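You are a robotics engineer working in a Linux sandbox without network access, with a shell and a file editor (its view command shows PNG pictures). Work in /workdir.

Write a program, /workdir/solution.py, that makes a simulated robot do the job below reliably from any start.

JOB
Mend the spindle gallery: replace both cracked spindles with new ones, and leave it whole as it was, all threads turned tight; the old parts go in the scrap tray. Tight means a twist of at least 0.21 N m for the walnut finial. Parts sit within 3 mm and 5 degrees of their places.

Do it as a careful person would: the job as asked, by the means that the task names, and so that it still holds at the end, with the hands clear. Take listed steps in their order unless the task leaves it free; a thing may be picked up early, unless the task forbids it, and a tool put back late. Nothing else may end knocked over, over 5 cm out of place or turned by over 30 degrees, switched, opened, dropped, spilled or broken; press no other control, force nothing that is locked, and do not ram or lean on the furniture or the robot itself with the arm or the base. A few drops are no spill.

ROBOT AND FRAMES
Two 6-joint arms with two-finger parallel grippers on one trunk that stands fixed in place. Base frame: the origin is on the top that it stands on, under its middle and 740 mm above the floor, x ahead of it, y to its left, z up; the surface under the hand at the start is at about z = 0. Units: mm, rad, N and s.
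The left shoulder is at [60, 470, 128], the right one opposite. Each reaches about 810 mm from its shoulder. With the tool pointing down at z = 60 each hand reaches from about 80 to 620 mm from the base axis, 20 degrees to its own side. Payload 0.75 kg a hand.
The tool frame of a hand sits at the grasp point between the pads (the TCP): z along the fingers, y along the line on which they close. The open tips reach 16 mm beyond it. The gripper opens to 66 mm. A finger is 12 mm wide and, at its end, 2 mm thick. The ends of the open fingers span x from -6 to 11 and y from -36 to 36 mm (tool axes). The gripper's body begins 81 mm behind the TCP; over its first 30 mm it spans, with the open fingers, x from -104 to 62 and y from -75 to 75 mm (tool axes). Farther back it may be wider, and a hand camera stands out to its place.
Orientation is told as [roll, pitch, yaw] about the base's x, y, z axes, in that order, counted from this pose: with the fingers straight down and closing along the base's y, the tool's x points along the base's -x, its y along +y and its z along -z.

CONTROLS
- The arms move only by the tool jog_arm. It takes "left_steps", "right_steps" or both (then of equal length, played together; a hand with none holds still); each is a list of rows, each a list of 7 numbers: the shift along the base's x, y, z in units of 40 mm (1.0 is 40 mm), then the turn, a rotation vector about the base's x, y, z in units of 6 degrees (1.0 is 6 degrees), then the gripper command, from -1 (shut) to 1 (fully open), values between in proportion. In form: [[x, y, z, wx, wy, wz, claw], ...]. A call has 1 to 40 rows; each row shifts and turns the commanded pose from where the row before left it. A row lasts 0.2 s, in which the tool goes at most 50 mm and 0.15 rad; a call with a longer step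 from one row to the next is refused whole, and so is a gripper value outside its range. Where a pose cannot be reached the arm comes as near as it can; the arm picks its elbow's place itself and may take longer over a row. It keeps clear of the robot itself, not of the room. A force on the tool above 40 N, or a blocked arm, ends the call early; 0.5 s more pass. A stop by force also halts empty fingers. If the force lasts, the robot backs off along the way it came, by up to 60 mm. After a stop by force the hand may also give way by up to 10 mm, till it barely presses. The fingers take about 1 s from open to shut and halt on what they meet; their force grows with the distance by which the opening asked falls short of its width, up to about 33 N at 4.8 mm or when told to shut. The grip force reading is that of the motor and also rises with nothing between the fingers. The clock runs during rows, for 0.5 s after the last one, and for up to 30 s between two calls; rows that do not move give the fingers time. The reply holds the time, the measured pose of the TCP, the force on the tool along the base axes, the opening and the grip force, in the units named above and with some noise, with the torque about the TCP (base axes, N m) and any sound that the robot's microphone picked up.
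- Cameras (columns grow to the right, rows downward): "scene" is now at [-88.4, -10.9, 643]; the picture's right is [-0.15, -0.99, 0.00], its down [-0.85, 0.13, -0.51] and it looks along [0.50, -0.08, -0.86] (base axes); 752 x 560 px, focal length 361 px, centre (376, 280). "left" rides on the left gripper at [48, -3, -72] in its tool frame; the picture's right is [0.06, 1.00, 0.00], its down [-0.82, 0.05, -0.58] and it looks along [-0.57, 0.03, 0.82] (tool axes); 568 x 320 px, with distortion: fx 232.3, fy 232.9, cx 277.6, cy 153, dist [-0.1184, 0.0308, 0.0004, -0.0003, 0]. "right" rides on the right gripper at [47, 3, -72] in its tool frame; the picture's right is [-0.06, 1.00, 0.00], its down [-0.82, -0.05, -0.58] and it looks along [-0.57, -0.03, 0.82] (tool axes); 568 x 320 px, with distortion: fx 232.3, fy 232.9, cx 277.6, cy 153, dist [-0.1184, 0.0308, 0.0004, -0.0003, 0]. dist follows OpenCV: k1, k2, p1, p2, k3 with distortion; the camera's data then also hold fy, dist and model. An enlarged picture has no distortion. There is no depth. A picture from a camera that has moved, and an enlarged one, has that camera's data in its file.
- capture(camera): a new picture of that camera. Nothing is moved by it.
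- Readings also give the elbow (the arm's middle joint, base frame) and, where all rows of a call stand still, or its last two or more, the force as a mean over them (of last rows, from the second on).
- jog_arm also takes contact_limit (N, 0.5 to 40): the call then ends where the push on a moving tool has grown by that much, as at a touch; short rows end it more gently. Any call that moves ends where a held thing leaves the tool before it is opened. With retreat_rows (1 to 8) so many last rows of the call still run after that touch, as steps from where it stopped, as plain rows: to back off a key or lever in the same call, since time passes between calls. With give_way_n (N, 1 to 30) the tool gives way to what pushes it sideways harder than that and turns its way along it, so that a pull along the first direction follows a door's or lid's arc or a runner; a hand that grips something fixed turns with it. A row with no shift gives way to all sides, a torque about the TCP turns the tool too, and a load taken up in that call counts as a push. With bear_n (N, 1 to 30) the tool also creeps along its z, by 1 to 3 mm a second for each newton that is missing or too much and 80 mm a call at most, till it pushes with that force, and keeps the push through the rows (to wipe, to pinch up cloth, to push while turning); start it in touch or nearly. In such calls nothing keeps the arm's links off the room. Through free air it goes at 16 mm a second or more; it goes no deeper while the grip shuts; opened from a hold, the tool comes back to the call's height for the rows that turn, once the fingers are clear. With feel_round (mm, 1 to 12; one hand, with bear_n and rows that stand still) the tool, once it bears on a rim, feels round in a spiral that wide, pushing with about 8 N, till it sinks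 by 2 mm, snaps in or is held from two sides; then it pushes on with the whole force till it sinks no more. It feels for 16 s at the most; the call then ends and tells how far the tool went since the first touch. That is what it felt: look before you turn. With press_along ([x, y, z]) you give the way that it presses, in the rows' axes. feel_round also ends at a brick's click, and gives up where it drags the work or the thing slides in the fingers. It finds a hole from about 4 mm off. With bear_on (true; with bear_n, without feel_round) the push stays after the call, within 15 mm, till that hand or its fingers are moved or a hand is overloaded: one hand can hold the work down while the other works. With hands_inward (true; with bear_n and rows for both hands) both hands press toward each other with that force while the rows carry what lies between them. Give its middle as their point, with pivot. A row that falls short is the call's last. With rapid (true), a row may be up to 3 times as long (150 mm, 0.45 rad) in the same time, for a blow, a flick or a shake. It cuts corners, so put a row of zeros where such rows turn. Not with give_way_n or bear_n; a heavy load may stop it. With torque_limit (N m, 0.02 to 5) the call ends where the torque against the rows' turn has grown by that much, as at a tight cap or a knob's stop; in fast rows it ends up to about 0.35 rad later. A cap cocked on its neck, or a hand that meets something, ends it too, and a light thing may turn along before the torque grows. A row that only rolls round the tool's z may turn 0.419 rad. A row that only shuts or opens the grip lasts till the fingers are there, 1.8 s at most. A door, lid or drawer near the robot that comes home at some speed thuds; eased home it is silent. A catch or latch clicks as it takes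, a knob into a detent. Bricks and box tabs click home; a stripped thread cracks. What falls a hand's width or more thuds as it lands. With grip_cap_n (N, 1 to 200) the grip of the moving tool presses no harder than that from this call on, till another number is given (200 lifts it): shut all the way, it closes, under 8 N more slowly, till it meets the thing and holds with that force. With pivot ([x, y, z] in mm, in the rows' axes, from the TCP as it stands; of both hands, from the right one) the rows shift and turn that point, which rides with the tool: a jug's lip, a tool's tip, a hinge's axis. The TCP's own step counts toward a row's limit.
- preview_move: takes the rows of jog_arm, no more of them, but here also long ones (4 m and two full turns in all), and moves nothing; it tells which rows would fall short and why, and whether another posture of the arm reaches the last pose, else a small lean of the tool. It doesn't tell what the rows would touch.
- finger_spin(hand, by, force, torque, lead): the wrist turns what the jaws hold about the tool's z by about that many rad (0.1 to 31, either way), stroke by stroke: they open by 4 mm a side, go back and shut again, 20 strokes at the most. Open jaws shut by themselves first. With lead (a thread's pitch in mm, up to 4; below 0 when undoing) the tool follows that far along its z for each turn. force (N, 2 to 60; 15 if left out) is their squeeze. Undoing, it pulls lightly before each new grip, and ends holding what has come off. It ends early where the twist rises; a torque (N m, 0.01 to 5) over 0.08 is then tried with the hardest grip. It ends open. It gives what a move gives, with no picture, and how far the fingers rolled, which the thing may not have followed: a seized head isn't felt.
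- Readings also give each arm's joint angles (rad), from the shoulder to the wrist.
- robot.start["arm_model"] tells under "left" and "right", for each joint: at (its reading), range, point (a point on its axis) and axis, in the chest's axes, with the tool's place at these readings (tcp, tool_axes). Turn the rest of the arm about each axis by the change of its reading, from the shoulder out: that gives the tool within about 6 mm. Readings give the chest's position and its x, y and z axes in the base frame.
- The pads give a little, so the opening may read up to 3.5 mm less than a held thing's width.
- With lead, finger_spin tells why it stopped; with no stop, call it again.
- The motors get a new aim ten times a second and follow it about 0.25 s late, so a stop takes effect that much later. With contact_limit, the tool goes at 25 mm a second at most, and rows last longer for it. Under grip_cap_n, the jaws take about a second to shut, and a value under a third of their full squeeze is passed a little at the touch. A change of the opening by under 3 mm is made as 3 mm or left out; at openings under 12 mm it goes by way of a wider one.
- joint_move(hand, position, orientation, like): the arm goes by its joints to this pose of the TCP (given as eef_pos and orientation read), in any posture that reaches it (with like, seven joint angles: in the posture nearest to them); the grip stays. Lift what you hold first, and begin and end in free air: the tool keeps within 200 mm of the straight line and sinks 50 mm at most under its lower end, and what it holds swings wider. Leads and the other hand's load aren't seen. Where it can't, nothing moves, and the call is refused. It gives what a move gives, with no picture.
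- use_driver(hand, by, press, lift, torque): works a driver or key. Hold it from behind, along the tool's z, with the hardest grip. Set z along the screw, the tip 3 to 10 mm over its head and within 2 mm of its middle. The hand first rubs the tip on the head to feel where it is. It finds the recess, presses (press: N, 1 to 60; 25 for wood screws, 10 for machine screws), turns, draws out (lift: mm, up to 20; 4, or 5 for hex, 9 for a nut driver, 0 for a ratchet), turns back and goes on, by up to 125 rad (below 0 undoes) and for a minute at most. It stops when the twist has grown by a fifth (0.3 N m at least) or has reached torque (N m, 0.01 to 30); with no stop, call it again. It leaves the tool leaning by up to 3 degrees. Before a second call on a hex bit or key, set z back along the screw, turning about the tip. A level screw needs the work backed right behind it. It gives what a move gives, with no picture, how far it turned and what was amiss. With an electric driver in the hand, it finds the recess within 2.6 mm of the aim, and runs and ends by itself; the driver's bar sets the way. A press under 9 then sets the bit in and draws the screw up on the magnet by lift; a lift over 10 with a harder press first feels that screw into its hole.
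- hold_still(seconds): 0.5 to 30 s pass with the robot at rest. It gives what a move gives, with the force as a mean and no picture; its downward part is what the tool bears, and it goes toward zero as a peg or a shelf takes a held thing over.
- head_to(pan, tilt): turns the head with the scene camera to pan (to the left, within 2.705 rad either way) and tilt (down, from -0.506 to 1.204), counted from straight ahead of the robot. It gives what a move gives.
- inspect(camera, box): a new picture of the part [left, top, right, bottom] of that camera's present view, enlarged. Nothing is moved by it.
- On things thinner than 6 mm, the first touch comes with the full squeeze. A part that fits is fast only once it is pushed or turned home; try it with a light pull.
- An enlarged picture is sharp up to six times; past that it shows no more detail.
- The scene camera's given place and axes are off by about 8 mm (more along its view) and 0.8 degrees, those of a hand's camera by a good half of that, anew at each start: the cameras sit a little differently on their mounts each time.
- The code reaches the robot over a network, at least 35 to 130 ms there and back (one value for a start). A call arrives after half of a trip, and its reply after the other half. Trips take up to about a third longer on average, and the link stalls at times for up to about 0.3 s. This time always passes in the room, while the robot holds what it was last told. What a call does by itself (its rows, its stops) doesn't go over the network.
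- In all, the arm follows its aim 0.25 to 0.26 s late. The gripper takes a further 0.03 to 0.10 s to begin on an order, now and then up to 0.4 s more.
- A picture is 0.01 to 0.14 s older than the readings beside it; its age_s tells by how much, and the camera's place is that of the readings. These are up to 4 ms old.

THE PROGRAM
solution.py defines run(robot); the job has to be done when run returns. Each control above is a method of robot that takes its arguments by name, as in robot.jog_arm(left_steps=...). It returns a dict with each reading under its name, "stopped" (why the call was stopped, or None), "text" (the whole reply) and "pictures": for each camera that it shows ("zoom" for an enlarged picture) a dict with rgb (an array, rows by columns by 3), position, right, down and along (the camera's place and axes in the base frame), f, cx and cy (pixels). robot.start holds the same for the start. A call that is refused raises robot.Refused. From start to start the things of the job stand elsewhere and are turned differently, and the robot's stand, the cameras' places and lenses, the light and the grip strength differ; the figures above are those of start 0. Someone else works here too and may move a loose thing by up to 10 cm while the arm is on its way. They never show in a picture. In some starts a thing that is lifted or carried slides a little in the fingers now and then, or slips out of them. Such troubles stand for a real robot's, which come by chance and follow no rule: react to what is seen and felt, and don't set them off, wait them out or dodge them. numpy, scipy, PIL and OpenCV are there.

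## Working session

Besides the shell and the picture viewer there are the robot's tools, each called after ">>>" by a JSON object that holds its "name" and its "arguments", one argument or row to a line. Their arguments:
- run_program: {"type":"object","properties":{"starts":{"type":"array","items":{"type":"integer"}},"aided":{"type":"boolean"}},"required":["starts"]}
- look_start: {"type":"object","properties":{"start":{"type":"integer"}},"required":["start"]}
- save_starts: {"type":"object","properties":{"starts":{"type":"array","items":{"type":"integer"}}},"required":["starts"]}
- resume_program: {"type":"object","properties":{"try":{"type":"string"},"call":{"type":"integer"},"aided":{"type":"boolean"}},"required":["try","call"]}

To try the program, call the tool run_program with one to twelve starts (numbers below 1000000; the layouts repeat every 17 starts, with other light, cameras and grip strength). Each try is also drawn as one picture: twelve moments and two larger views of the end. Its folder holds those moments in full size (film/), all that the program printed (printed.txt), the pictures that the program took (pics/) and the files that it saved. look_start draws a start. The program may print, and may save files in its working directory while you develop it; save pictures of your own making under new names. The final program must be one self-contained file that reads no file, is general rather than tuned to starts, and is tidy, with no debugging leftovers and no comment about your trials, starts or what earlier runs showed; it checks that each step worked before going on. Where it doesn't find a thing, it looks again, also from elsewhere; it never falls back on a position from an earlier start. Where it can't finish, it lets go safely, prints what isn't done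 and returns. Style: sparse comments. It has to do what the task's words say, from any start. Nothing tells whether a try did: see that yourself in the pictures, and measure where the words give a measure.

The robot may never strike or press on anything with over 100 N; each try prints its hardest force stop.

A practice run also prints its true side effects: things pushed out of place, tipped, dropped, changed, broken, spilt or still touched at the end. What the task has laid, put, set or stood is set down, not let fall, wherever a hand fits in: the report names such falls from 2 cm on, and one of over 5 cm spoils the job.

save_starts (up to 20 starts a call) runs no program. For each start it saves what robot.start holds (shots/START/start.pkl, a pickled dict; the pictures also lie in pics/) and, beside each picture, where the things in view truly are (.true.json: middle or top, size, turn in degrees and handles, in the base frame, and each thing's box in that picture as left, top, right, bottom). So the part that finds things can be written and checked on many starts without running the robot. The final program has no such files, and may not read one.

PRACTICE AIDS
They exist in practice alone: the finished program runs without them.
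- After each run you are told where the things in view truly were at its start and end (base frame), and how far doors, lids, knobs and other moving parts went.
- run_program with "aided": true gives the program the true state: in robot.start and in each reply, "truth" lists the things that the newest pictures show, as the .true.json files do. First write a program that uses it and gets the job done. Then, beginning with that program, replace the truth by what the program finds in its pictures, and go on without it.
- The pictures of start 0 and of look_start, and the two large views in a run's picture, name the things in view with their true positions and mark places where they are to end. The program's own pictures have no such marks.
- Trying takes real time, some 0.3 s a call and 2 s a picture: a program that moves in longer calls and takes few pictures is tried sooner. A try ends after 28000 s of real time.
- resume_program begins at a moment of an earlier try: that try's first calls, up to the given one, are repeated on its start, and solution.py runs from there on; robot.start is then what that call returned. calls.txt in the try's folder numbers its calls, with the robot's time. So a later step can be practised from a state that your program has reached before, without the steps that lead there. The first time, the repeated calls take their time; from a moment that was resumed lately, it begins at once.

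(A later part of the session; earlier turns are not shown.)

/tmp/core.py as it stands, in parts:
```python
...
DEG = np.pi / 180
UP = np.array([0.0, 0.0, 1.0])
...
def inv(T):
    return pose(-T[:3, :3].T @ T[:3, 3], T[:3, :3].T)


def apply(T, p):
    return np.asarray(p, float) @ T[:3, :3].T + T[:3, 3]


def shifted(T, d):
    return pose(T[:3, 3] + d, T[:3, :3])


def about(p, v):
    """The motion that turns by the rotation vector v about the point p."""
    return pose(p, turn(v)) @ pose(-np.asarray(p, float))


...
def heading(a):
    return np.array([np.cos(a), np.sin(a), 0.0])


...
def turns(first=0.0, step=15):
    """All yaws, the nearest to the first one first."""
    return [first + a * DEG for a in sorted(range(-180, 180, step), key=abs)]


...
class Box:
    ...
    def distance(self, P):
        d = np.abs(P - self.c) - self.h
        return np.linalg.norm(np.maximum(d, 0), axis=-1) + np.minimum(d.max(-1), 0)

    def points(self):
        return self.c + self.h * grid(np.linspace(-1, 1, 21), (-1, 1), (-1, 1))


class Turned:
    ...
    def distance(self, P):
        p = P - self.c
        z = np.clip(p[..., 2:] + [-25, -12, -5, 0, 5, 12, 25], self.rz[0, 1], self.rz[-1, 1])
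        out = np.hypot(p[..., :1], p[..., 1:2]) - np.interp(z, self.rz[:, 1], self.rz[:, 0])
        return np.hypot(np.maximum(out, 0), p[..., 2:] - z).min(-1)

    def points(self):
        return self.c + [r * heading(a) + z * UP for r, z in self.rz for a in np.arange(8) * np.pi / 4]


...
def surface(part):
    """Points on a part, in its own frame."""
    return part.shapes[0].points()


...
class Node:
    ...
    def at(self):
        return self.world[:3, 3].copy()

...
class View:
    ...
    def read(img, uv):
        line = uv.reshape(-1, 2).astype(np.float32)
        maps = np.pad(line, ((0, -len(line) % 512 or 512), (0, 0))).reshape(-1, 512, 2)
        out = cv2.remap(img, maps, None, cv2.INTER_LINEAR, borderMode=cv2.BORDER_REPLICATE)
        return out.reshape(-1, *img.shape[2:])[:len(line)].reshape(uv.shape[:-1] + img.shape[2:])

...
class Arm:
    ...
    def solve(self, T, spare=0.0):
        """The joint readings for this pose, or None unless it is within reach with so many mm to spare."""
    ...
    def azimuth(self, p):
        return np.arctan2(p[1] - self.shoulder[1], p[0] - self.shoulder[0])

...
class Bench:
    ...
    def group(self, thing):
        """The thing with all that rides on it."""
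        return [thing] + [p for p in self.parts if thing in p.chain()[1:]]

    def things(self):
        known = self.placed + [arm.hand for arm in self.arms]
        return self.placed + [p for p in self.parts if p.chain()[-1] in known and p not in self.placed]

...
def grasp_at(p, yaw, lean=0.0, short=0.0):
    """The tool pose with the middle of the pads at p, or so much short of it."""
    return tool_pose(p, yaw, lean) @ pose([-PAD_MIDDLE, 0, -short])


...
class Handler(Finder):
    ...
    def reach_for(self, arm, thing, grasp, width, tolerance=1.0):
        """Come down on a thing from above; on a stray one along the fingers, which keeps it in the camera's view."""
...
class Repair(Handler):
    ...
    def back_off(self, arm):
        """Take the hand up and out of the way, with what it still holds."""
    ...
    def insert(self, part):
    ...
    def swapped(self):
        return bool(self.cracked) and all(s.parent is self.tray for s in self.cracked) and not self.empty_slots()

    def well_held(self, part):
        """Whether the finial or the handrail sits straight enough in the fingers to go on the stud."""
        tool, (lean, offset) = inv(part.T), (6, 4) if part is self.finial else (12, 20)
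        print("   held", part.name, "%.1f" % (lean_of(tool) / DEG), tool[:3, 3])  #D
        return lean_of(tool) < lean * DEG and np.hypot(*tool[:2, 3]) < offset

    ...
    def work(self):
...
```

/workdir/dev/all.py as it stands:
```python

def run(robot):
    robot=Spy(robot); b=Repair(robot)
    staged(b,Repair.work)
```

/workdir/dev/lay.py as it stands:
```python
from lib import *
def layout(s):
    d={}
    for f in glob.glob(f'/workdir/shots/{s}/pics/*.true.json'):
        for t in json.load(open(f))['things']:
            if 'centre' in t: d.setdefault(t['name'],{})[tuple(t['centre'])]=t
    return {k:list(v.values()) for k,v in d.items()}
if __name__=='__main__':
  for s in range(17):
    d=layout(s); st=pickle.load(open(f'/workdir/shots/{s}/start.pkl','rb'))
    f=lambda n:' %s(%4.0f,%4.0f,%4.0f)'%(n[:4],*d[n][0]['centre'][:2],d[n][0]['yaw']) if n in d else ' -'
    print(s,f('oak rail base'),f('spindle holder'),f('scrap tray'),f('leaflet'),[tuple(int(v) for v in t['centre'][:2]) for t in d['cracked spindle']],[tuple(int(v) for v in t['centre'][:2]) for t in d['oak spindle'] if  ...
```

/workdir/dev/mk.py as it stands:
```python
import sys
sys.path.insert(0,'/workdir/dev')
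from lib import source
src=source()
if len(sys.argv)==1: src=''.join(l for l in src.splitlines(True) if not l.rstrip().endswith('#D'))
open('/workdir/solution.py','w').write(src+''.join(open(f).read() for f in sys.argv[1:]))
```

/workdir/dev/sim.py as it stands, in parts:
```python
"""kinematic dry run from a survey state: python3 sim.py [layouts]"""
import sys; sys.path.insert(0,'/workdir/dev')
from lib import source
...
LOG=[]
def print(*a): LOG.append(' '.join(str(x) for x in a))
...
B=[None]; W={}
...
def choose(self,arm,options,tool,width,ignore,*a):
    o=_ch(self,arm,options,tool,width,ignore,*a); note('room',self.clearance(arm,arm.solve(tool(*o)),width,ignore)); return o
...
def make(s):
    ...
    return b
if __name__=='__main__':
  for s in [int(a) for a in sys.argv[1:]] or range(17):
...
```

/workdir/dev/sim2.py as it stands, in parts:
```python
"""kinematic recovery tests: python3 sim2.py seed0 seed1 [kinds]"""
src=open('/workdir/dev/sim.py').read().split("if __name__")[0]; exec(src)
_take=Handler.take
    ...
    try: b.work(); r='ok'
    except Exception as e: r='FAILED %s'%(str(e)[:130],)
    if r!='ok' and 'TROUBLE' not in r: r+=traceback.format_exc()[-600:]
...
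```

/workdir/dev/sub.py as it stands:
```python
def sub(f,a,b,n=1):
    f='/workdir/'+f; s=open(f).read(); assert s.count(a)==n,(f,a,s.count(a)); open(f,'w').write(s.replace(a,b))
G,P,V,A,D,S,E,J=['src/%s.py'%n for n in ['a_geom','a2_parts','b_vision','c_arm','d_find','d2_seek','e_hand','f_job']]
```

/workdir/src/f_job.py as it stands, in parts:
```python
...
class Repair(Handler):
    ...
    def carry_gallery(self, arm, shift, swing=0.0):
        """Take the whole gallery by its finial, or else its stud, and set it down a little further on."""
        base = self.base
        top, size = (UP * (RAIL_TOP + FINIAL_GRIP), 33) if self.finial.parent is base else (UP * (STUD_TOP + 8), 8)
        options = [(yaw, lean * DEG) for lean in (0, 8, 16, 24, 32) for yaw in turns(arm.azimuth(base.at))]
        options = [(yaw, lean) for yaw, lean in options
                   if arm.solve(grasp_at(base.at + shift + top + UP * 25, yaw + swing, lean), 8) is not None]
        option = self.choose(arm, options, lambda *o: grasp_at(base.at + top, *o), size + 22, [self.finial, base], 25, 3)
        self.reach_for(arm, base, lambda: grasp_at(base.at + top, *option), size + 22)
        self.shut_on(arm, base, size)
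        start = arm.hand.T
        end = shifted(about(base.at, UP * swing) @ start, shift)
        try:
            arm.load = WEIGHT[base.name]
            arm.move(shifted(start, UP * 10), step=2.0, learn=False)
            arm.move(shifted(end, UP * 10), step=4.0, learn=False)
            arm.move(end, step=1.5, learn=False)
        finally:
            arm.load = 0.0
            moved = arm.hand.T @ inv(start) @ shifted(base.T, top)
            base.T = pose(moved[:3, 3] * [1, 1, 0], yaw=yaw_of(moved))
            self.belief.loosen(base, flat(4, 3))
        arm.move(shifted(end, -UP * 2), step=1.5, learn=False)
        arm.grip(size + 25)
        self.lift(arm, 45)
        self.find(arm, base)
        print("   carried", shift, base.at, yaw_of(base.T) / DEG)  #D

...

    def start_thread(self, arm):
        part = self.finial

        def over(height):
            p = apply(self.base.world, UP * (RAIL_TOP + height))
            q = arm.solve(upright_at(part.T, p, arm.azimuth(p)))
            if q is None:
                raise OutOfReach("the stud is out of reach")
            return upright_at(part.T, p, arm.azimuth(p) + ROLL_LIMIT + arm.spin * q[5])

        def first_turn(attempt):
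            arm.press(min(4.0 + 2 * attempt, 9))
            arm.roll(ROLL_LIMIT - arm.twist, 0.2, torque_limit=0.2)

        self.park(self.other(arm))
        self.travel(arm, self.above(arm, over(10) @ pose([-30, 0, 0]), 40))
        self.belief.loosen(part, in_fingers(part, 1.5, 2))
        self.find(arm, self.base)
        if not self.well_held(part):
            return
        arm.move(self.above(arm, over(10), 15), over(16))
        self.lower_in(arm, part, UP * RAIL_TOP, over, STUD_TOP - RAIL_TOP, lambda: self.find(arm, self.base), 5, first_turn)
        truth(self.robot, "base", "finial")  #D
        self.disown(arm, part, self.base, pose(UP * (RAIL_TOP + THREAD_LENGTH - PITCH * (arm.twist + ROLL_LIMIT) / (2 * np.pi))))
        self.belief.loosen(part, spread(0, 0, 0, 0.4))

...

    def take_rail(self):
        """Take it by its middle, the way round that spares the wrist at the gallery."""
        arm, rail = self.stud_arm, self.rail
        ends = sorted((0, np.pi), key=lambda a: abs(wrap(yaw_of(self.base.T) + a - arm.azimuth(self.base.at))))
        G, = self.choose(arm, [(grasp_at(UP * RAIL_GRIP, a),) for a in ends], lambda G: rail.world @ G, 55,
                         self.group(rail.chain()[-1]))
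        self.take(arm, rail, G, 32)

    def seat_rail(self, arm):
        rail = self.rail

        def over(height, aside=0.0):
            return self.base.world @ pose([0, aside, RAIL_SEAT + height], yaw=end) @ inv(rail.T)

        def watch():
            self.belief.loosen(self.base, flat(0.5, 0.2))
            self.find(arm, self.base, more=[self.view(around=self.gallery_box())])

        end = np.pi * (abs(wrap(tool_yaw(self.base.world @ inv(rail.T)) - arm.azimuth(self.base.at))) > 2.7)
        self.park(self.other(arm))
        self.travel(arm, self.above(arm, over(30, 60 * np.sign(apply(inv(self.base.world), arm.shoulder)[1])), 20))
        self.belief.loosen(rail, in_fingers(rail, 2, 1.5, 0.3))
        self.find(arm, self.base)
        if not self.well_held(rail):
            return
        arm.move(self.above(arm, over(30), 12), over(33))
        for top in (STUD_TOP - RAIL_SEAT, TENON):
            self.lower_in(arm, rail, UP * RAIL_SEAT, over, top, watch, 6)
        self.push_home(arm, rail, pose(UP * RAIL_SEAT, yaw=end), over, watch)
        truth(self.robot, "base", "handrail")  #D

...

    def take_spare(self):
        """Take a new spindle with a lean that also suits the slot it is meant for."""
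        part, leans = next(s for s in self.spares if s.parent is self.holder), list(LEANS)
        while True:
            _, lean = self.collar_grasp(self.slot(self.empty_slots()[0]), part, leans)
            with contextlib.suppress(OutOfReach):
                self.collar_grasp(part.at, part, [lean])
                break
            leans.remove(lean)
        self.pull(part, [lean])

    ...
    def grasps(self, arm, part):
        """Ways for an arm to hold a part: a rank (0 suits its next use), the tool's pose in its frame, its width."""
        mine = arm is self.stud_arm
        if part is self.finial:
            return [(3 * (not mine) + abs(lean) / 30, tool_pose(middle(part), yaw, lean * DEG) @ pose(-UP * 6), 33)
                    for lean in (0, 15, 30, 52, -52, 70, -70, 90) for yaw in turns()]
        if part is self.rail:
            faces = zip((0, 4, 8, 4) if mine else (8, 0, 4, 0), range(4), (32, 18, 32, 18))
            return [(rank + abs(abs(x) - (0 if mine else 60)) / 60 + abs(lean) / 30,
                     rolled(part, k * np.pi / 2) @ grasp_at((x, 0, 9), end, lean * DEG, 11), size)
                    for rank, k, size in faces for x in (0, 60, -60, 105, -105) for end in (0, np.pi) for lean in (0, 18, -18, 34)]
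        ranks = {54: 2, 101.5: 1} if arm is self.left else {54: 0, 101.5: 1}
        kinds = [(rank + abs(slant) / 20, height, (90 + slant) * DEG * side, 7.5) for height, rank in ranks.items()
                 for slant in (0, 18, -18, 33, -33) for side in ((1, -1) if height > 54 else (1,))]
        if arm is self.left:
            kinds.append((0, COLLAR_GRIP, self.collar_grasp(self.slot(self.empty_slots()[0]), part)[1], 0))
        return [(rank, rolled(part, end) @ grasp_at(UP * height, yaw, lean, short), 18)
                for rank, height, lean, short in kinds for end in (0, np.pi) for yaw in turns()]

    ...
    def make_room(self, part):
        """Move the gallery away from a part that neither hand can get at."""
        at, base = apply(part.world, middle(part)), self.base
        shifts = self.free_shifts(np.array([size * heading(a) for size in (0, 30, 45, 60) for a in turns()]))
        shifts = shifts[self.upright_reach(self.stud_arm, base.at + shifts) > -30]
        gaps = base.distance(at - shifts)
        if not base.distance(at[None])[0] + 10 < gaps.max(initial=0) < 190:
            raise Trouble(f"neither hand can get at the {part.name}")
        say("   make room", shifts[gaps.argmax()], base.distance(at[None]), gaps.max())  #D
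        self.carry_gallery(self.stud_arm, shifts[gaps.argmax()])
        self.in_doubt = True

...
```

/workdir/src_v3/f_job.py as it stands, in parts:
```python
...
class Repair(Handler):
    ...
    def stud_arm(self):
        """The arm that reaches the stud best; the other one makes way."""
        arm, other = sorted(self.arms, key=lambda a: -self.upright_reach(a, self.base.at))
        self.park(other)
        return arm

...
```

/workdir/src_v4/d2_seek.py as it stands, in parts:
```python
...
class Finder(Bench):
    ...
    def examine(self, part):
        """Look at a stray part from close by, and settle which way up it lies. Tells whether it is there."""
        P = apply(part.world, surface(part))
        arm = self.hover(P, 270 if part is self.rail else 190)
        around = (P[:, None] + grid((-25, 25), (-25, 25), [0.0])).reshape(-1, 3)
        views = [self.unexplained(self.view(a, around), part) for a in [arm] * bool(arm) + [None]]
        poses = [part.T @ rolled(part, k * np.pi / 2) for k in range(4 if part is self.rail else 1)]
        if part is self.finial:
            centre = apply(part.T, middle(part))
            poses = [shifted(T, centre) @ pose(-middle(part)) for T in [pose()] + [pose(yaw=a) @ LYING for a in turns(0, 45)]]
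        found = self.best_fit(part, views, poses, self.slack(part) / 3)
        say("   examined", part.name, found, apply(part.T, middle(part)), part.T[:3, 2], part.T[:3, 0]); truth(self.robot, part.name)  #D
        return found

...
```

```bash
cd /workdir; cat > dev/sim3.py <<'E'
"""kinematic mover tests: python3 sim3.py seed0 seed1 [kinds]"""
src=open('/workdir/dev/sim.py').read().split("if __name__")[0]; exec(src)
ST={}
_ns=Repair.next_step
def mover(self,thing):
    rng=ST['rng']; group=self.group(thing); others=[t for t in self.things() if t not in group]
    for _ in range(500):
        d=rng.uniform(40,100)*heading(rng.uniform(0,7)); old=thing.T
        thing.T=shifted(about(thing.at,UP*rng.uniform(-.2,.2))@old,d)
        P=np.vstack([apply(thing.world,s.points()) for s in thing.shapes if not isinstance(s,Mark)])
        gap=min(t.distance(P).min() for t in others)
        near=min(np.linalg.norm((thing.at-a.shoulder)[:2]) for a in self.arms)
        if gap>10 and P[:,0].min()>20 and 200<near<600: break
        thing.T=old
    ST['done']=len(LOG); ST['desc']='%s>%s gap %.0f'%(old[:2,3].round(),thing.at[:2].round(),gap)
    if thing in self.parts: self.strays=[thing]
    if thing is self.base: self.home=thing.T@inv(old)@self.home
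    for a in self.arms: self.back_off(a)
def ns(self):
    s=_ns(self); n=s[0].__name__; k=ST['kind']
    if not ST.get('done'):
        thing=None
        if k=='finial' and n=='pick_up': thing=self.finial
        if k=='rail' and n=='take_rail' and self.swapped(): thing=self.rail
        if k=='holder' and n=='take_spare': thing=self.holder
        if k=='tray' and n=='scrap': thing=self.tray
        if k=='gallery' and n==ST['when']: thing=self.base
        if thing: mover(self,thing); return _ns(self)
    elif (k in('finial',) and n=='start_thread') or (k=='rail' and n=='seat_rail' and self.well_held(self.rail)) or (k=='holder' and self.swapped()) or (k=='tray' and n=='take_spare'): self.done=True; return (lambda:None),
    return s
Repair.next_step=ns
a=sys.argv[1:]; kinds=a[2:] or ['finial','rail','holder','tray','gallery']
for seed in (range(int(a[0]),int(a[1])) if a[1]!='-' else map(int,a[0].split(','))):
    rng=np.random.default_rng(seed); s=seed%17; ST.clear(); ST.update(rng=rng,kind=kinds[seed%len(kinds)],when=rng.choice(['unscrew','unscrew','take_rail','pull','insert','seat_rail','start_thread']))
    b=B[0]=make(s); LOG.clear(); W.clear(); t=time.time()
    try: b.work(); r='ok'
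    except Exception as e: r='FAILED %s'%(str(e)[:130],)
    if r!='ok' and 'TROUBLE' not in r: r+=traceback.format_exc()[-600:]
    L2=LOG[ST.get('done',0):]
    steps=' '.join(l.split()[1][:7] if l.startswith('STEP') else 'ROOM' if 'make room' in l else l.split()[1][0].upper()+l.split()[-1] for l in L2 if l.startswith('STEP') or l.strip().startswith(('pick ','make room')))
    if r!='ok' or os.environ.get('V'): builtins.print(seed,ST['kind'],ST['when']*(ST['kind']=='gallery'),ST.get('desc'),b.stud_arm.side[0],r,steps[-90:],flush=True)
    else: builtins.print(seed,end=' ',flush=True)
E
cat > /tmp/e.py <<'E'
import sys; sys.path.insert(0,'/workdir/dev')
from sub import *
sub(J,'''for lean in (0, 15, 30, 52, -52, 70, -70, 90) for yaw''','''for lean in (0, 10, -10, 20, -20, 32, -32, 52, -52, 70, -70, 90) for yaw''')
sub(J,'''        options = [(yaw, lean * DEG) for lean in (0, 8, 16, 24, 32) for yaw in turns(arm.azimuth(base.at))]
        options = [(yaw, lean) for yaw, lean in options
                   if arm.solve(grasp_at(base.at + shift + top + UP * 25, yaw + swing, lean), 8) is not None]
        option = self.choose(arm, options, lambda *o: grasp_at(base.at + top, *o), size + 22, [self.finial, base], 25, 3)
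        self.reach_for(arm, base, lambda: grasp_at(base.at + top, *option), size + 22)
''','''
        def grasp(yaw, lean):
            return grasp_at(base.at + top, yaw, lean, 8 * np.sin(lean))

        options = ((yaw, lean * DEG) for lean in (0, 8, 16, 24, 32) for yaw in turns(arm.azimuth(base.at))
                   if arm.solve(shifted(grasp(yaw + swing, lean * DEG), shift + UP * 25), 8) is not None)
        option = self.choose(arm, options, grasp, size + 22, [self.finial, base], 25, 1.5)
        self.reach_for(arm, base, lambda: grasp(*option), size + 22)
''')
E
python3 /tmp/e.py; cd dev; (timeout 570 python3 sim3.py 0 35 > /tmp/s1.txt 2>&1 &) ; timeout 570 python3 sim3.py 35 70 > /tmp/s2.txt 2>&1; sleep 5; cat /tmp/s1.txt /tmp/s2.txt | cut -c1-330
```

```text
0 1 2 3 4 5 6 7 8 9 10 11 12 13 14 15 16 17 18 19 20 21 22 23 24 25 26 27 28 29 30 31 32 33 34 35 finial  [210.  -0.]>[275.  17.] gap 39 r FAILED ('TROUBLE', 7, 'pick_up', OutOfReach('the right hand cannot get above [252.  45.  22.]')) pick_up R20
36 37 38 39 40 41 42 43 44 45 46 47 48 49 50 51 52 53 54 55 56 57 58 59 60 61 62 63 64 65 66 67 68 69 gallery unscrew [369. -69.]>[413. -63.] gap 12 r FAILED ('TROUBLE', 7, 'put_back', Trouble("the gallery's way back is not free")) p take_sp insert take_sp insert take_ra seat_ra pick_up R0 start_t screw_d put_bac put_bac
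```

```bash
cd /workdir/dev; (timeout 560 python3 sim3.py 100 145 finial rail > /tmp/s1.txt 2>&1 &) ; timeout 560 python3 sim3.py 145 190 finial rail > /tmp/s2.txt 2>&1; sleep 15; cat /tmp/s1.txt /tmp/s2.txt | cut -c1-430
```

```text
100 101 102 103 104 105 106 107 108 109 110 111 112 113 114 115 116 117 118 119 120 121 122 123 124 125 126 127 128 129 130 145 146 147 148 149 150 151 152 153 154 155 156 157 158 159 160 161 162 163 164 165 166 167 168 169 170 171 172 173 174 175 
```

```bash
cd /workdir; cat > /tmp/e.py <<'E'
import sys; sys.path.insert(0,'/workdir/dev')
from sub import *
sub(J,'''        if not base.distance(at[None])[0] + 10 < gaps.max(initial=0) < 190:
''','''        P = apply(part.world, surface(part))
        rides = P[:, 2].min() > 4 and base.distance(P).min() < 25
        if rides or not base.distance(at[None])[0] + 10 < gaps.max(initial=0) < 190:
''')
E
python3 /tmp/e.py; python3 dev/mk.py dev/hooks.py dev/all.py
```

```text
(no output)
```

>>> {"name": "run_program", "arguments": {
  "starts": [1016,3001,3002,3003,3004,3005,3006,3007,3008,3009,3010,3011]
}}

```text
start 1016: the program ran to its end; ended at 930 s after 435 calls; force stops 0; side effects: none; picture: runs/053_start1016/film.png
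truly, at the start (base frame, mm): oak rail base middle [236.0, 65.0, 77.0], turned -162.0 degrees; oak spindle middle [356.0, 103.0, 78.0], turned -162.0 degrees; oak spindle middle [319.0, 358.0, 70.0], turned -107.0 degrees; oak spindle middle [276.0, 77.0, 78.0], turned -162.0 degrees; oak spindle middle [305.0, 310.0, 70.0], turned -107.0 degrees; oak spindle middle [116.0, 26.0, 78.0], turned -162.0 degrees; oak handrail middle [236.0, 65.0, 135.0], turned -162.0 degrees; walnut finial middle [236.0, 65.0, 161.0], turned -162.0 degrees; cracked spindle middle [316.0, 90.0, 78.0], turned -162.0 degrees; scrap tray top [268.0, -332.0, 4.0], turned -72.0 degrees; spindle holder middle [378.0, 314.0, 11.0], turned -107.0 degrees; scrap tray middle [268.0, -332.0, 15.0], turned -72.0 degrees; leaflet middle [536.0, 1.0, 133.0], turned -98.0 degrees; walnut brace middle [333.0, 575.0, 18.0], turned -90.0 degrees; walnut brace middle [295.0, 575.0, 18.0], turned -90.0 degrees; walnut brace middle [371.0, 575.0, 18.0], turned -90.0 degrees
truly, at the end (base frame, mm): oak rail base middle [237.0, 69.0, 77.0], turned -164.0 degrees; oak spindle middle [358.0, 103.0, 78.0], turned -165.0 degrees; oak spindle middle [196.0, 57.0, 78.0], turned 154.0 degrees; oak spindle middle [277.0, 80.0, 78.0], turned -164.0 degrees; oak spindle middle [317.0, 91.0, 78.0], turned -102.0 degrees; oak spindle middle [156.0, 46.0, 78.0], turned -165.0 degrees; oak spindle middle [116.0, 35.0, 78.0], turned -166.0 degrees; oak handrail middle [237.0, 69.0, 135.0], turned -164.0 degrees; walnut finial middle [237.0, 69.0, 161.0], turned 99.0 degrees; cracked spindle middle [264.0, -317.0, 13.0], turned 109.0 degrees; cracked spindle middle [271.0, -343.0, 13.0], turned 109.0 degrees;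 scrap tray top [268.0, -332.0, 4.0], turned -72.0 degrees; scrap tray middle [268.0, -332.0, 15.0], turned -72.0 degrees; walnut brace middle [333.0, 575.0, 18.0], turned -90.0 degrees; walnut brace middle [295.0, 575.0, 18.0], turned -90.0 degrees; spindle holder middle [378.0, 314.0, 11.0], turned -107.0 degrees
   pick left finial [ 0.   0.  22.5] [ 0.  0. -1.] lean 0

start 3001: the program ran to its end; ended at 1096 s after 540 calls; force stops 0; side effects: none; picture: runs/053_start3001/film.png
truly, at the start (base frame, mm): oak rail base middle [322.0, -38.0, 77.0], turned -50.0 degrees; oak spindle middle [241.0, 59.0, 78.0], turned -50.0 degrees; oak spindle middle [242.0, 259.0, 70.0], turned -107.0 degrees; oak spindle middle [295.0, -5.0, 78.0], turned -50.0 degrees; oak spindle middle [227.0, 212.0, 70.0], turned -107.0 degrees; oak spindle middle [376.0, -102.0, 78.0], turned -50.0 degrees; oak spindle middle [402.0, -135.0, 78.0], turned -50.0 degrees; oak handrail middle [322.0, -38.0, 135.0], turned -50.0 degrees; walnut finial middle [322.0, -38.0, 161.0], turned -50.0 degrees; cracked spindle middle [268.0, 27.0, 78.0], turned -50.0 degrees; cracked spindle middle [349.0, -70.0, 78.0], turned -50.0 degrees; scrap tray top [218.0, -316.0, 4.0], turned -123.0 degrees; spindle holder middle [300.0, 215.0, 11.0], turned -107.0 degrees; scrap tray middle [218.0, -316.0, 15.0], turned -123.0 degrees; leaflet middle [612.0, -28.0, 133.0], turned -95.0 degrees
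truly, at the end (base frame, mm): oak rail base middle [314.0, -46.0, 77.0], turned -50.0 degrees; oak spindle middle [233.0, 50.0, 78.0], turned -50.0 degrees; oak spindle middle [341.0, -79.0, 78.0], turned -88.0 degrees; oak spindle middle [287.0, -14.0, 78.0], turned -50.0 degrees; oak spindle middle [260.0, 18.0, 78.0], turned -111.0 degrees; oak spindle middle [368.0, -110.0, 78.0], turned -50.0 degrees; oak spindle middle [395.0, -143.0, 78.0], turned -50.0 degrees; oak handrail middle [314.0, -46.0, 135.0], turned -50.0 degrees; walnut finial middle [314.0, -46.0, 161.0], turned 110.0 degrees; cracked spindle middle [229.0, -298.0, 13.0], turned -123.0 degrees; cracked spindle middle [205.0, -337.0, 13.0], turned 57.0 degrees; scrap tray top [218.0, -316.0, 4.0], turned -123.0 degrees; walnut brace middle [333.0, 475.0, 18.0], turned -90.0 degrees; walnut brace middle [295.0, 475.0, 18.0], turned -90.0 degrees; walnut brace middle [371.0, 475.0, 18.0], turned -90.0 degrees; walnut brace middle [257.0, 475.0, 18.0], turned -90.0 degrees
   pick right finial [ 0.   0.  22.5] [ 0.  0. -1.] lean 0

start 3002: the program ran to its end; ended at 655 s after 294 calls; force stops 0; side effects: none; picture: runs/053_start3002/film.png
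truly, at the start (base frame, mm): oak rail base middle [278.0, -22.0, 77.0], turned -111.0 degrees; oak spindle middle [322.0, 96.0, 78.0], turned -111.0 degrees; oak spindle middle [130.0, 240.0, 70.0], turned -76.0 degrees; oak spindle middle [293.0, 18.0, 78.0], turned -111.0 degrees; oak spindle middle [142.0, 191.0, 70.0], turned -76.0 degrees; oak spindle middle [249.0, -100.0, 78.0], turned -111.0 degrees; oak spindle middle [234.0, -140.0, 78.0], turned -111.0 degrees; oak handrail middle [278.0, -22.0, 135.0], turned -111.0 degrees; walnut finial middle [278.0, -22.0, 161.0], turned -111.0 degrees; cracked spindle middle [308.0, 57.0, 78.0], turned -111.0 degrees; cracked spindle middle [264.0, -61.0, 78.0], turned -111.0 degrees; scrap tray top [194.0, -283.0, 4.0], turned -106.0 degrees; spindle holder middle [203.0, 233.0, 11.0], turned -76.0 degrees; leaflet middle [502.0, 106.0, 133.0], turned -93.0 degrees; scrap tray middle [194.0, -283.0, 15.0], turned -106.0 degrees
truly, at the end (base frame, mm): oak rail base middle [275.0, -27.0, 77.0], turned -110.0 degrees; oak spindle middle [317.0, 92.0, 78.0], turned -110.0 degrees; oak spindle middle [130.0, 240.0, 70.0], turned -76.0 degrees; oak spindle middle [289.0, 12.0, 78.0], turned -110.0 degrees; oak spindle middle [175.0, 68.0, 58.0], turned -61.0 degrees; oak spindle middle [246.0, -106.0, 78.0], turned -110.0 degrees; oak spindle middle [232.0, -146.0, 78.0], turned -110.0 degrees; oak handrail middle [413.0, -324.0, 9.0], turned 91.0 degrees; walnut finial middle [500.0, -222.0, 17.0], turned 0.0 degrees; cracked spindle middle [201.0, -261.0, 13.0], turned 74.0 degrees; cracked spindle middle [189.0, -302.0, 13.0], turned 74.0 degrees; scrap tray top [194.0, -283.0, 4.0], turned -106.0 degrees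; walnut brace middle [295.0, 575.0, 18.0], turned -90.0 degrees; walnut brace middle [333.0, 575.0, 18.0], turned -90.0 degrees; walnut brace middle [257.0, 575.0, 18.0], turned -90.0 degrees; walnut brace middle [371.0, 575.0, 18.0], turned -90.0 degrees
TROUBLE 237 insert the left hand has no room or no reach there
TROUBLE 244 insert the left hand has no room or no reach there
TROUBLE 249 insert the left hand has no room or no reach there
TROUBLE 254 insert the left hand has no room or no reach there
TROUBLE 259 insert the left hand has no room or no reach there
TROUBLE 264 insert the left hand has no room or no reach there
TROUBLE 269 insert the left hand has no room or no reach there
TROUBLE 274 insert the left hand has no room or no reach there
TROUBLE 279 insert the left hand has no room or no reach there
GIVING UP ['new spindles not in the gallery', 'handrail not on the gallery', 'finial not screwed tight']

start 3003: the program ran to its end; ended at 993 s after 459 calls; force stops 0; side effects: none; picture: runs/053_start3003/film.png
truly, at the start (base frame, mm): oak rail base middle [193.0, -35.0, 77.0], turned -110.0 degrees; oak spindle middle [237.0, 83.0, 78.0], turned -110.0 degrees; oak spindle middle [215.0, 290.0, 70.0], turned -54.0 degrees; oak spindle middle [208.0, 4.0, 78.0], turned -110.0 degrees; oak spindle middle [244.0, 249.0, 70.0], turned -54.0 degrees; oak spindle middle [164.0, -114.0, 78.0], turned -110.0 degrees; oak spindle middle [149.0, -153.0, 78.0], turned -110.0 degrees; oak handrail middle [193.0, -35.0, 135.0], turned -110.0 degrees; walnut finial middle [193.0, -35.0, 161.0], turned -110.0 degrees; cracked spindle middle [222.0, 44.0, 78.0], turned -110.0 degrees; cracked spindle middle [178.0, -74.0, 78.0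], turned -110.0 degrees; scrap tray top [283.0, -315.0, 4.0], turned -57.0 degrees; scrap tray middle [283.0, -315.0, 15.0], turned -57.0 degrees; leaflet middle [550.0, 91.0, 133.0], turned -99.0 degrees; spindle holder middle [285.0, 310.0, 11.0], turned -54.0 degrees
truly, at the end (base frame, mm): oak rail base middle [190.0, -39.0, 77.0], turned -112.0 degrees; oak spindle middle [237.0, 79.0, 78.0], turned -112.0 degrees; oak spindle middle [175.0, -78.0, 78.0], turned -117.0 degrees; oak spindle middle [206.0, 0.0, 78.0], turned -112.0 degrees; oak spindle middle [221.0, 40.0, 78.0], turned -75.0 degrees; oak spindle middle [159.0, -117.0, 78.0], turned -112.0 degrees; oak spindle middle [144.0, -156.0, 78.0], turned -112.0 degrees; oak handrail middle [190.0, -39.0, 135.0], turned -112.0 degrees; walnut finial middle [190.0, -39.0, 161.0], turned -94.0 degrees; cracked spindle middle [297.0, -331.0, 13.0], turned 123.0 degrees; cracked spindle middle [270.0, -294.0, 13.0], turned -57.0 degrees; scrap tray top [283.0, -315.0, 4.0], turned -57.0 degrees; scrap tray middle [283.0, -315.0, 15.0], turned -57.0 degrees; walnut brace middle [321.0, 575.0, 18.0], turned -90.0 degrees; spindle holder middle [285.0, 310.0, 11.0], turned -54.0 degrees; walnut brace middle [283.0, 575.0, 18.0], turned -90.0 degrees
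   pick right finial [ 0.   0.  22.5] [ 0.  0. -1.] lean 0
TROUBLE 344 pick_up the finial is not where it was
   located finial [ 339.71 -118.04    0.  ] [ 326.27 -174.83   -1.76] 90 1
   examined finial True [ 324.73 -174.29   16.96] [0. 0. 1.] [1.   0.07 0.  ]
   pick right finial [ 0.   0.  22.5] [ 0.  0. -1.] lean 0

start 3004: the program ran to its end; ended at 931 s after 435 calls; force stops 0; side effects: none; picture: runs/053_start3004/film.png
truly, at the start (base frame, mm): oak rail base middle [352.0, 71.0, 77.0], turned -135.0 degrees; oak spindle middle [441.0, 160.0, 78.0], turned -135.0 degrees; oak spindle middle [186.0, 379.0, 70.0], turned -123.0 degrees; oak spindle middle [381.0, 101.0, 78.0], turned -135.0 degrees; oak spindle middle [159.0, 337.0, 70.0], turned -123.0 degrees; oak spindle middle [292.0, 12.0, 78.0], turned -135.0 degrees; oak spindle middle [263.0, -18.0, 78.0], turned -135.0 degrees; oak handrail middle [352.0, 71.0, 135.0], turned -135.0 degrees; walnut finial middle [352.0, 71.0, 161.0], turned -135.0 degrees; cracked spindle middle [411.0, 130.0, 78.0], turned -135.0 degrees; cracked spindle middle [322.0, 41.0, 78.0], turned -135.0 degrees; scrap tray top [155.0, -196.0, 4.0], turned -59.0 degrees; spindle holder middle [230.0, 320.0, 11.0], turned -123.0 degrees; leaflet middle [623.0, 116.0, 133.0], turned -90.0 degrees; walnut brace middle [295.0, 575.0, 18.0], turned -90.0 degrees; walnut brace middle [333.0, 575.0, 18.0], turned -90.0 degrees
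truly, at the end (base frame, mm): oak rail base middle [339.0, 86.0, 77.0], turned -137.0 degrees; oak spindle middle [431.0, 172.0, 78.0], turned -137.0 degrees; oak spindle middle [309.0, 57.0, 78.0], turned -132.0 degrees; oak spindle middle [370.0, 115.0, 78.0], turned -137.0 degrees; oak spindle middle [401.0, 144.0, 78.0], turned -163.0 degrees; oak spindle middle [278.0, 29.0, 78.0], turned -137.0 degrees; oak spindle middle [248.0, 0.0, 78.0], turned -137.0 degrees; oak handrail middle [340.0, 86.0, 135.0], turned -137.0 degrees; walnut finial middle [339.0, 86.0, 161.0], turned -136.0 degrees; cracked spindle middle [168.0, -217.0, 13.0], turned 121.0 degrees; cracked spindle middle [145.0, -185.0, 13.0], turned -82.0 degrees; scrap tray top [155.0, -196.0, 4.0], turned -59.0 degrees; walnut brace middle [333.0, 575.0, 18.0], turned -90.0 degrees; walnut brace middle [295.0, 575.0, 18.0], turned -90.0 degrees; walnut brace middle [371.0, 575.0, 18.0], turned -90.0 degrees; walnut brace middle [257.0, 575.0, 18.0], turned -90.0 degrees
   pick left finial [ 0.   0.  22.5] [ 0.  0. -1.] lean 0

start 3005: the program ran to its end; ended at 1133 s after 492 calls; force stops 0; side effects: none; picture: runs/053_start3005/film.png
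truly, at the start (base frame, mm): oak rail base middle [236.0, 65.0, 77.0], turned -162.0 degrees; oak spindle middle [356.0, 103.0, 78.0], turned -162.0 degrees; oak spindle middle [319.0, 358.0, 70.0], turned -107.0 degrees; oak spindle middle [276.0, 77.0, 78.0], turned -162.0 degrees; oak spindle middle [305.0, 310.0, 70.0], turned -107.0 degrees; oak spindle middle [116.0, 26.0, 78.0], turned -162.0 degrees; oak handrail middle [236.0, 65.0, 135.0], turned -162.0 degrees; walnut finial middle [236.0, 65.0, 161.0], turned -162.0 degrees; cracked spindle middle [316.0, 90.0, 78.0], turned -162.0 degrees; scrap tray top [268.0, -332.0, 4.0], turned -72.0 degrees; spindle holder middle [378.0, 314.0, 11.0], turned -107.0 degrees; scrap tray middle [268.0, -332.0, 15.0], turned -72.0 degrees; walnut brace middle [295.0, 575.0, 18.0], turned -90.0 degrees; walnut brace middle [333.0, 575.0, 18.0], turned -90.0 degrees; walnut brace middle [257.0, 575.0, 18.0], turned -90.0 degrees; walnut brace middle [371.0, 575.0, 18.0], turned -90.0 degrees
truly, at the end (base frame, mm): oak rail base middle [219.0, 65.0, 77.0], turned -161.0 degrees; oak spindle middle [338.0, 105.0, 78.0], turned -162.0 degrees; oak spindle middle [179.0, 52.0, 78.0], turned 155.0 degrees; oak spindle middle [259.0, 79.0, 78.0], turned -161.0 degrees; oak spindle middle [299.0, 92.0, 78.0], turned -104.0 degrees; oak spindle middle [139.0, 39.0, 78.0], turned -161.0 degrees; oak spindle middle [99.0, 25.0, 78.0], turned -161.0 degrees; oak handrail middle [406.0, 397.0, 9.0], turned 163.0 degrees; walnut finial middle [157.0, 179.0, 17.0], turned 51.0 degrees; cracked spindle middle [261.0, -314.0, 13.0], turned 108.0 degrees; cracked spindle middle [273.0, -347.0, 13.0], turned 108.0 degrees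; scrap tray top [268.0, -332.0, 4.0], turned -72.0 degrees; scrap tray middle [268.0, -332.0, 15.0], turned -72.0 degrees; walnut brace middle [333.0, 575.0, 18.0], turned -90.0 degrees; walnut brace middle [295.0, 575.0, 18.0], turned -90.0 degrees; spindle holder middle [379.0, 311.0, 11.0], turned -105.0 degrees
TROUBLE 378 seat_rail the left hand was stopped: out of reach
TROUBLE 385 put_aside the left hand has no room or no reach there
TROUBLE 389 put_aside the left hand has no room or no reach there
TROUBLE 393 put_aside the left hand has no room or no reach there
TROUBLE 397 put_aside the left hand has no room or no reach there
TROUBLE 401 put_aside the left hand has no room or no reach there
TROUBLE 405 put_aside the left hand has no room or no reach there
TROUBLE 409 put_aside the left hand has no room or no reach there
TROUBLE 413 put_aside the left hand has no room or no reach there
GIVING UP ['handrail not on the gallery', 'finial not screwed tight']

start 3006: the program ran to its end; ended at 968 s after 427 calls; force stops 0; side effects: none; picture: runs/053_start3006/film.png
truly, at the start (base frame, mm): oak rail base middle [185.0, 26.0, 77.0], turned -61.0 degrees; oak spindle middle [124.0, 136.0, 78.0], turned -61.0 degrees; oak spindle middle [230.0, 367.0, 70.0], turned -119.0 degrees; oak spindle middle [165.0, 63.0, 78.0], turned -61.0 degrees; oak spindle middle [205.0, 324.0, 70.0], turned -119.0 degrees; oak spindle middle [226.0, -47.0, 78.0], turned -61.0 degrees; oak spindle middle [247.0, -84.0, 78.0], turned -61.0 degrees; oak handrail middle [185.0, 26.0, 135.0], turned -61.0 degrees; walnut finial middle [185.0, 26.0, 161.0], turned -61.0 degrees; cracked spindle middle [145.0, 100.0, 78.0], turned -61.0 degrees; cracked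 spindle middle [206.0, -10.0, 78.0], turned -61.0 degrees; scrap tray top [303.0, -334.0, 4.0], turned -98.0 degrees; spindle holder middle [278.0, 312.0, 11.0], turned -119.0 degrees; leaflet middle [560.0, -13.0, 133.0], turned -79.0 degrees; scrap tray middle [303.0, -334.0, 15.0], turned -98.0 degrees
truly, at the end (base frame, mm): oak rail base middle [183.0, 41.0, 77.0], turned -68.0 degrees; oak spindle middle [137.0, 158.0, 78.0], turned -68.0 degrees; oak spindle middle [152.0, 119.0, 78.0], turned 164.0 degrees; oak spindle middle [168.0, 80.0, 78.0], turned -68.0 degrees; oak spindle middle [199.0, 2.0, 78.0], turned 160.0 degrees; oak spindle middle [215.0, -37.0, 78.0], turned -68.0 degrees; oak spindle middle [230.0, -76.0, 78.0], turned -68.0 degrees; oak handrail middle [183.0, 41.0, 135.0], turned -68.0 degrees; walnut finial middle [183.0, 41.0, 161.0], turned -89.0 degrees; cracked spindle middle [299.0, -354.0, 13.0], turned -98.0 degrees; cracked spindle middle [306.0, -314.0, 13.0], turned -98.0 degrees; scrap tray top [303.0, -334.0, 4.0], turned -98.0 degrees; scrap tray middle [303.0, -334.0, 15.0], turned -98.0 degrees; spindle holder middle [277.0, 312.0, 11.0], turned -119.0 degrees; walnut brace middle [295.0, 575.0, 18.0], turned -90.0 degrees; walnut brace middle [333.0, 575.0, 18.0], turned -90.0 degrees
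   pick left finial [ 0.   0.  22.5] [ 0.  0. -1.] lean 0

start 3007: the program ran to its end; ended at 1039 s after 485 calls; force stops 0; side effects: none; picture: runs/053_start3007/film.png
truly, at the start (base frame, mm): oak rail base middle [418.0, 9.0, 77.0], turned -71.0 degrees; oak spindle middle [377.0, 129.0, 78.0], turned -71.0 degrees; oak spindle middle [186.0, 267.0, 70.0], turned -62.0 degrees; oak spindle middle [404.0, 49.0, 78.0], turned -71.0 degrees; oak spindle middle [209.0, 222.0, 70.0], turned -62.0 degrees; oak spindle middle [445.0, -70.0, 78.0], turned -71.0 degrees; oak spindle middle [459.0, -110.0, 78.0], turned -71.0 degrees; oak handrail middle [418.0, 9.0, 135.0], turned -71.0 degrees; walnut finial middle [418.0, 9.0, 161.0], turned -71.0 degrees; cracked spindle middle [391.0, 89.0, 78.0], turned -71.0 degrees; cracked spindle middle [431.0, -30.0, 78.0], turned -71.0 degrees; scrap tray top [349.0, -312.0, 4.0], turned -76.0 degrees; spindle holder middle [259.0, 277.0, 11.0], turned -62.0 degrees; scrap tray middle [349.0, -312.0, 15.0], turned -76.0 degrees; leaflet middle [632.0, 58.0, 133.0], turned -89.0 degrees
truly, at the end (base frame, mm): oak rail base middle [412.0, 23.0, 77.0], turned -73.0 degrees; oak spindle middle [375.0, 143.0, 78.0], turned -73.0 degrees; oak spindle middle [425.0, -17.0, 78.0], turned -73.0 degrees; oak spindle middle [400.0, 63.0, 78.0], turned -73.0 degrees; oak spindle middle [387.0, 103.0, 78.0], turned -69.0 degrees; oak spindle middle [437.0, -57.0, 78.0], turned -73.0 degrees; oak spindle middle [450.0, -97.0, 78.0], turned -72.0 degrees; oak handrail middle [412.0, 23.0, 135.0], turned -73.0 degrees; walnut finial middle [412.0, 23.0, 161.0], turned 88.0 degrees; cracked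 spindle middle [354.0, -331.0, 13.0], turned 104.0 degrees; cracked spindle middle [342.0, -292.0, 13.0], turned 105.0 degrees; scrap tray top [349.0, -312.0, 4.0], turned -76.0 degrees; walnut brace middle [333.0, 575.0, 18.0], turned -90.0 degrees; walnut brace middle [295.0, 575.0, 18.0], turned -90.0 degrees; scrap tray middle [349.0, -312.0, 15.0], turned -76.0 degrees; walnut brace middle [371.0, 575.0, 18.0], turned -90.0 degrees
   pick left finial [ 0.   0.  22.5] [ 0.  0. -1.] lean 0

start 3008: the program ran to its end; ended at 904 s after 417 calls; force stops 0; side effects: none; picture: runs/053_start3008/film.png
truly, at the start (base frame, mm): oak rail base middle [198.0, 6.0, 77.0], turned -62.0 degrees; oak spindle middle [138.0, 117.0, 78.0], turned -62.0 degrees; oak spindle middle [248.0, 274.0, 70.0], turned -98.0 degrees; oak spindle middle [178.0, 43.0, 78.0], turned -62.0 degrees; oak spindle middle [241.0, 225.0, 70.0], turned -98.0 degrees; oak spindle middle [237.0, -68.0, 78.0], turned -62.0 degrees; oak spindle middle [257.0, -105.0, 78.0], turned -62.0 degrees; oak handrail middle [198.0, 6.0, 135.0], turned -62.0 degrees; walnut finial middle [198.0, 6.0, 161.0], turned -62.0 degrees; cracked spindle middle [158.0, 80.0, 78.0], turned -62.0 degrees; cracked spindle middle [218.0, -31.0, 78.0], turned -62.0 degrees; scrap tray top [222.0, -311.0, 4.0], turned -113.0 degrees; spindle holder middle [313.0, 240.0, 11.0], turned -98.0 degrees; scrap tray middle [222.0, -311.0, 15.0], turned -113.0 degrees; leaflet middle [579.0, -7.0, 133.0], turned -88.0 degrees
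truly, at the end (base frame, mm): oak rail base middle [200.0, 17.0, 77.0], turned -64.0 degrees; oak spindle middle [145.0, 130.0, 78.0], turned -64.0 degrees; oak spindle middle [218.0, -22.0, 78.0], turned -168.0 degrees; oak spindle middle [181.0, 54.0, 78.0], turned -64.0 degrees; oak spindle middle [163.0, 92.0, 78.0], turned -179.0 degrees; oak spindle middle [236.0, -59.0, 78.0], turned -64.0 degrees; oak spindle middle [255.0, -97.0, 78.0], turned -65.0 degrees; oak handrail middle [199.0, 16.0, 135.0], turned -64.0 degrees; walnut finial middle [200.0, 17.0, 161.0], turned 74.0 degrees; cracked spindle middle [214.0, -330.0, 13.0], turned -113.0 degrees; cracked spindle middle [230.0, -296.0, 13.0], turned -113.0 degrees; scrap tray top [222.0, -311.0, 4.0], turned -113.0 degrees; walnut brace middle [333.0, 575.0, 18.0], turned -90.0 degrees; walnut brace middle [295.0, 575.0, 18.0], turned -90.0 degrees; walnut brace middle [371.0, 575.0, 18.0], turned -90.0 degrees; walnut brace middle [257.0, 575.0, 18.0], turned -90.0 degrees
   pick left finial [ 0.   0.  22.5] [ 0.  0. -1.] lean 0

start 3009: the program ran to its end; ended at 947 s after 432 calls; force stops 0; side effects: none; picture: runs/053_start3009/film.png
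truly, at the start (base frame, mm): oak rail base middle [258.0, -34.0, 77.0], turned -51.0 degrees; oak spindle middle [178.0, 64.0, 78.0], turned -51.0 degrees; oak spindle middle [205.0, 232.0, 70.0], turned -90.0 degrees; oak spindle middle [231.0, -1.0, 78.0], turned -51.0 degrees; oak spindle middle [205.0, 182.0, 70.0], turned -90.0 degrees; oak spindle middle [311.0, -99.0, 78.0], turned -51.0 degrees; oak spindle middle [337.0, -132.0, 78.0], turned -51.0 degrees; oak handrail middle [258.0, -34.0, 135.0], turned -51.0 degrees; walnut finial middle [258.0, -34.0, 161.0], turned -51.0 degrees; cracked spindle middle [205.0, 31.0, 78.0], turned -51.0 degrees; cracked spindle middle [284.0, -66.0, 78.0], turned -51.0 degrees; scrap tray top [319.0, -339.0, 4.0], turned -102.0 degrees; spindle holder middle [274.0, 207.0, 11.0], turned -90.0 degrees; leaflet middle [571.0, 58.0, 133.0], turned -106.0 degrees; scrap tray middle [319.0, -339.0, 15.0], turned -102.0 degrees
truly, at the end (base frame, mm): oak rail base middle [242.0, -44.0, 77.0], turned -50.0 degrees; oak spindle middle [162.0, 53.0, 78.0], turned -51.0 degrees; oak spindle middle [269.0, -76.0, 78.0], turned -79.0 degrees; oak spindle middle [216.0, -12.0, 78.0], turned -50.0 degrees; oak spindle middle [189.0, 21.0, 78.0], turned -92.0 degrees; oak spindle middle [296.0, -109.0, 78.0], turned -50.0 degrees; oak spindle middle [323.0, -141.0, 78.0], turned -50.0 degrees; oak handrail middle [242.0, -44.0, 135.0], turned -50.0 degrees; walnut finial middle [242.0, -44.0, 161.0], turned -42.0 degrees; cracked spindle middle [325.0, -320.0, 13.0], turned -102.0 degrees; cracked spindle middle [315.0, -359.0, 13.0], turned -102.0 degrees; scrap tray top [319.0, -339.0, 4.0], turned -102.0 degrees;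 scrap tray middle [319.0, -339.0, 15.0], turned -102.0 degrees; walnut brace middle [333.0, 575.0, 18.0], turned -90.0 degrees; walnut brace middle [295.0, 575.0, 18.0], turned -90.0 degrees; walnut brace middle [371.0, 575.0, 18.0], turned -90.0 degrees
   pick right finial [ 0.   0.  22.5] [ 0.  0. -1.] lean 0

start 3010: the program ran to its end; ended at 1110 s after 536 calls; force stops 0; side effects: none; picture: runs/053_start3010/film.png
truly, at the start (base frame, mm): oak rail base middle [323.0, -38.0, 77.0], turned -128.0 degrees; oak spindle middle [401.0, 62.0, 78.0], turned -128.0 degrees; oak spindle middle [280.0, 292.0, 70.0], turned -99.0 degrees; oak spindle middle [349.0, -5.0, 78.0], turned -128.0 degrees; oak spindle middle [272.0, 243.0, 70.0], turned -99.0 degrees; oak spindle middle [271.0, -104.0, 78.0], turned -128.0 degrees; oak spindle middle [245.0, -137.0, 78.0], turned -128.0 degrees; oak handrail middle [323.0, -38.0, 135.0], turned -128.0 degrees; walnut finial middle [323.0, -38.0, 161.0], turned -128.0 degrees; cracked spindle middle [375.0, 29.0, 78.0], turned -128.0 degrees; cracked spindle middle [297.0, -71.0, 78.0], turned -128.0 degrees; scrap tray top [300.0, -309.0, 4.0], turned -120.0 degrees; spindle holder middle [344.0, 256.0, 11.0], turned -99.0 degrees; scrap tray middle [300.0, -309.0, 15.0], turned -120.0 degrees; leaflet middle [621.0, -6.0, 133.0], turned -88.0 degrees
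truly, at the end (base frame, mm): oak rail base middle [313.0, -44.0, 77.0], turned -131.0 degrees; oak spindle middle [395.0, 52.0, 78.0], turned -131.0 degrees; oak spindle middle [368.0, 20.0, 78.0], turned -149.0 degrees; oak spindle middle [340.0, -12.0, 78.0], turned -131.0 degrees; oak spindle middle [285.0, -75.0, 78.0], turned -152.0 degrees; oak spindle middle [258.0, -107.0, 78.0], turned -131.0 degrees; oak spindle middle [231.0, -139.0, 78.0], turned -130.0 degrees; oak handrail middle [313.0, -44.0, 135.0], turned -131.0 degrees; walnut finial middle [313.0, -44.0, 161.0], turned 169.0 degrees; cracked spindle middle [309.0, -291.0, 13.0], turned -120.0 degrees; cracked spindle middle [289.0, -326.0, 13.0], turned -120.0 degrees; scrap tray top [300.0, -309.0, 4.0], turned -120.0 degrees; walnut brace middle [333.0, 575.0, 18.0], turned -90.0 degrees; walnut brace middle [295.0, 575.0, 18.0], turned -90.0 degrees; scrap tray middle [300.0, -309.0, 15.0], turned -120.0 degrees; walnut brace middle [371.0, 575.0, 18.0], turned -90.0 degrees
   pick right finial [ 0.   0.  22.5] [ 0.  0. -1.] lean 0

start 3011: the program ran to its end; ended at 964 s after 453 calls; force stops 0; side effects: none; picture: runs/053_start3011/film.png
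truly, at the start (base frame, mm): oak rail base middle [260.0, 6.0, 77.0], turned -104.0 degrees; oak spindle middle [291.0, 128.0, 78.0], turned -104.0 degrees; oak spindle middle [188.0, 293.0, 70.0], turned -64.0 degrees; oak spindle middle [270.0, 47.0, 78.0], turned -104.0 degrees; oak spindle middle [209.0, 248.0, 70.0], turned -64.0 degrees; oak spindle middle [240.0, -76.0, 78.0], turned -104.0 degrees; oak spindle middle [230.0, -117.0, 78.0], turned -104.0 degrees; oak handrail middle [260.0, 6.0, 135.0], turned -104.0 degrees; walnut finial middle [260.0, 6.0, 161.0], turned -104.0 degrees; cracked spindle middle [280.0, 87.0, 78.0], turned -104.0 degrees; cracked spindle middle [250.0, -35.0, 78.0], turned -104.0 degrees; scrap tray top [202.0, -301.0, 4.0], turned -97.0 degrees; spindle holder middle [261.0, 300.0, 11.0], turned -64.0 degrees; leaflet middle [538.0, -33.0, 133.0], turned -81.0 degrees; scrap tray middle [202.0, -301.0, 15.0], turned -97.0 degrees
truly, at the end (base frame, mm): oak rail base middle [247.0, -9.0, 77.0], turned -103.0 degrees; oak spindle middle [275.0, 113.0, 78.0], turned -103.0 degrees; oak spindle middle [238.0, -50.0, 78.0], turned -82.0 degrees; oak spindle middle [256.0, 31.0, 78.0], turned -103.0 degrees; oak spindle middle [266.0, 72.0, 78.0], turned -72.0 degrees; oak spindle middle [228.0, -91.0, 78.0], turned -103.0 degrees; oak spindle middle [219.0, -132.0, 78.0], turned -103.0 degrees; oak handrail middle [247.0, -9.0, 135.0], turned -103.0 degrees; walnut finial middle [247.0, -9.0, 161.0], turned -164.0 degrees; cracked spindle middle [199.0, -322.0, 13.0], turned 84.0 degrees; cracked spindle middle [204.0, -281.0, 13.0], turned 84.0 degrees; scrap tray top [202.0, -300.0, 4.0], turned -97.0 degrees;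 walnut brace middle [333.0, 575.0, 18.0], turned -90.0 degrees; walnut brace middle [295.0, 575.0, 18.0], turned -90.0 degrees; spindle holder middle [261.0, 301.0, 11.0], turned -64.0 degrees; walnut brace middle [371.0, 575.0, 18.0], turned -90.0 degrees
   pick right finial [ 0.   0.  22.5] [ 0.  0. -1.] lean 0
```

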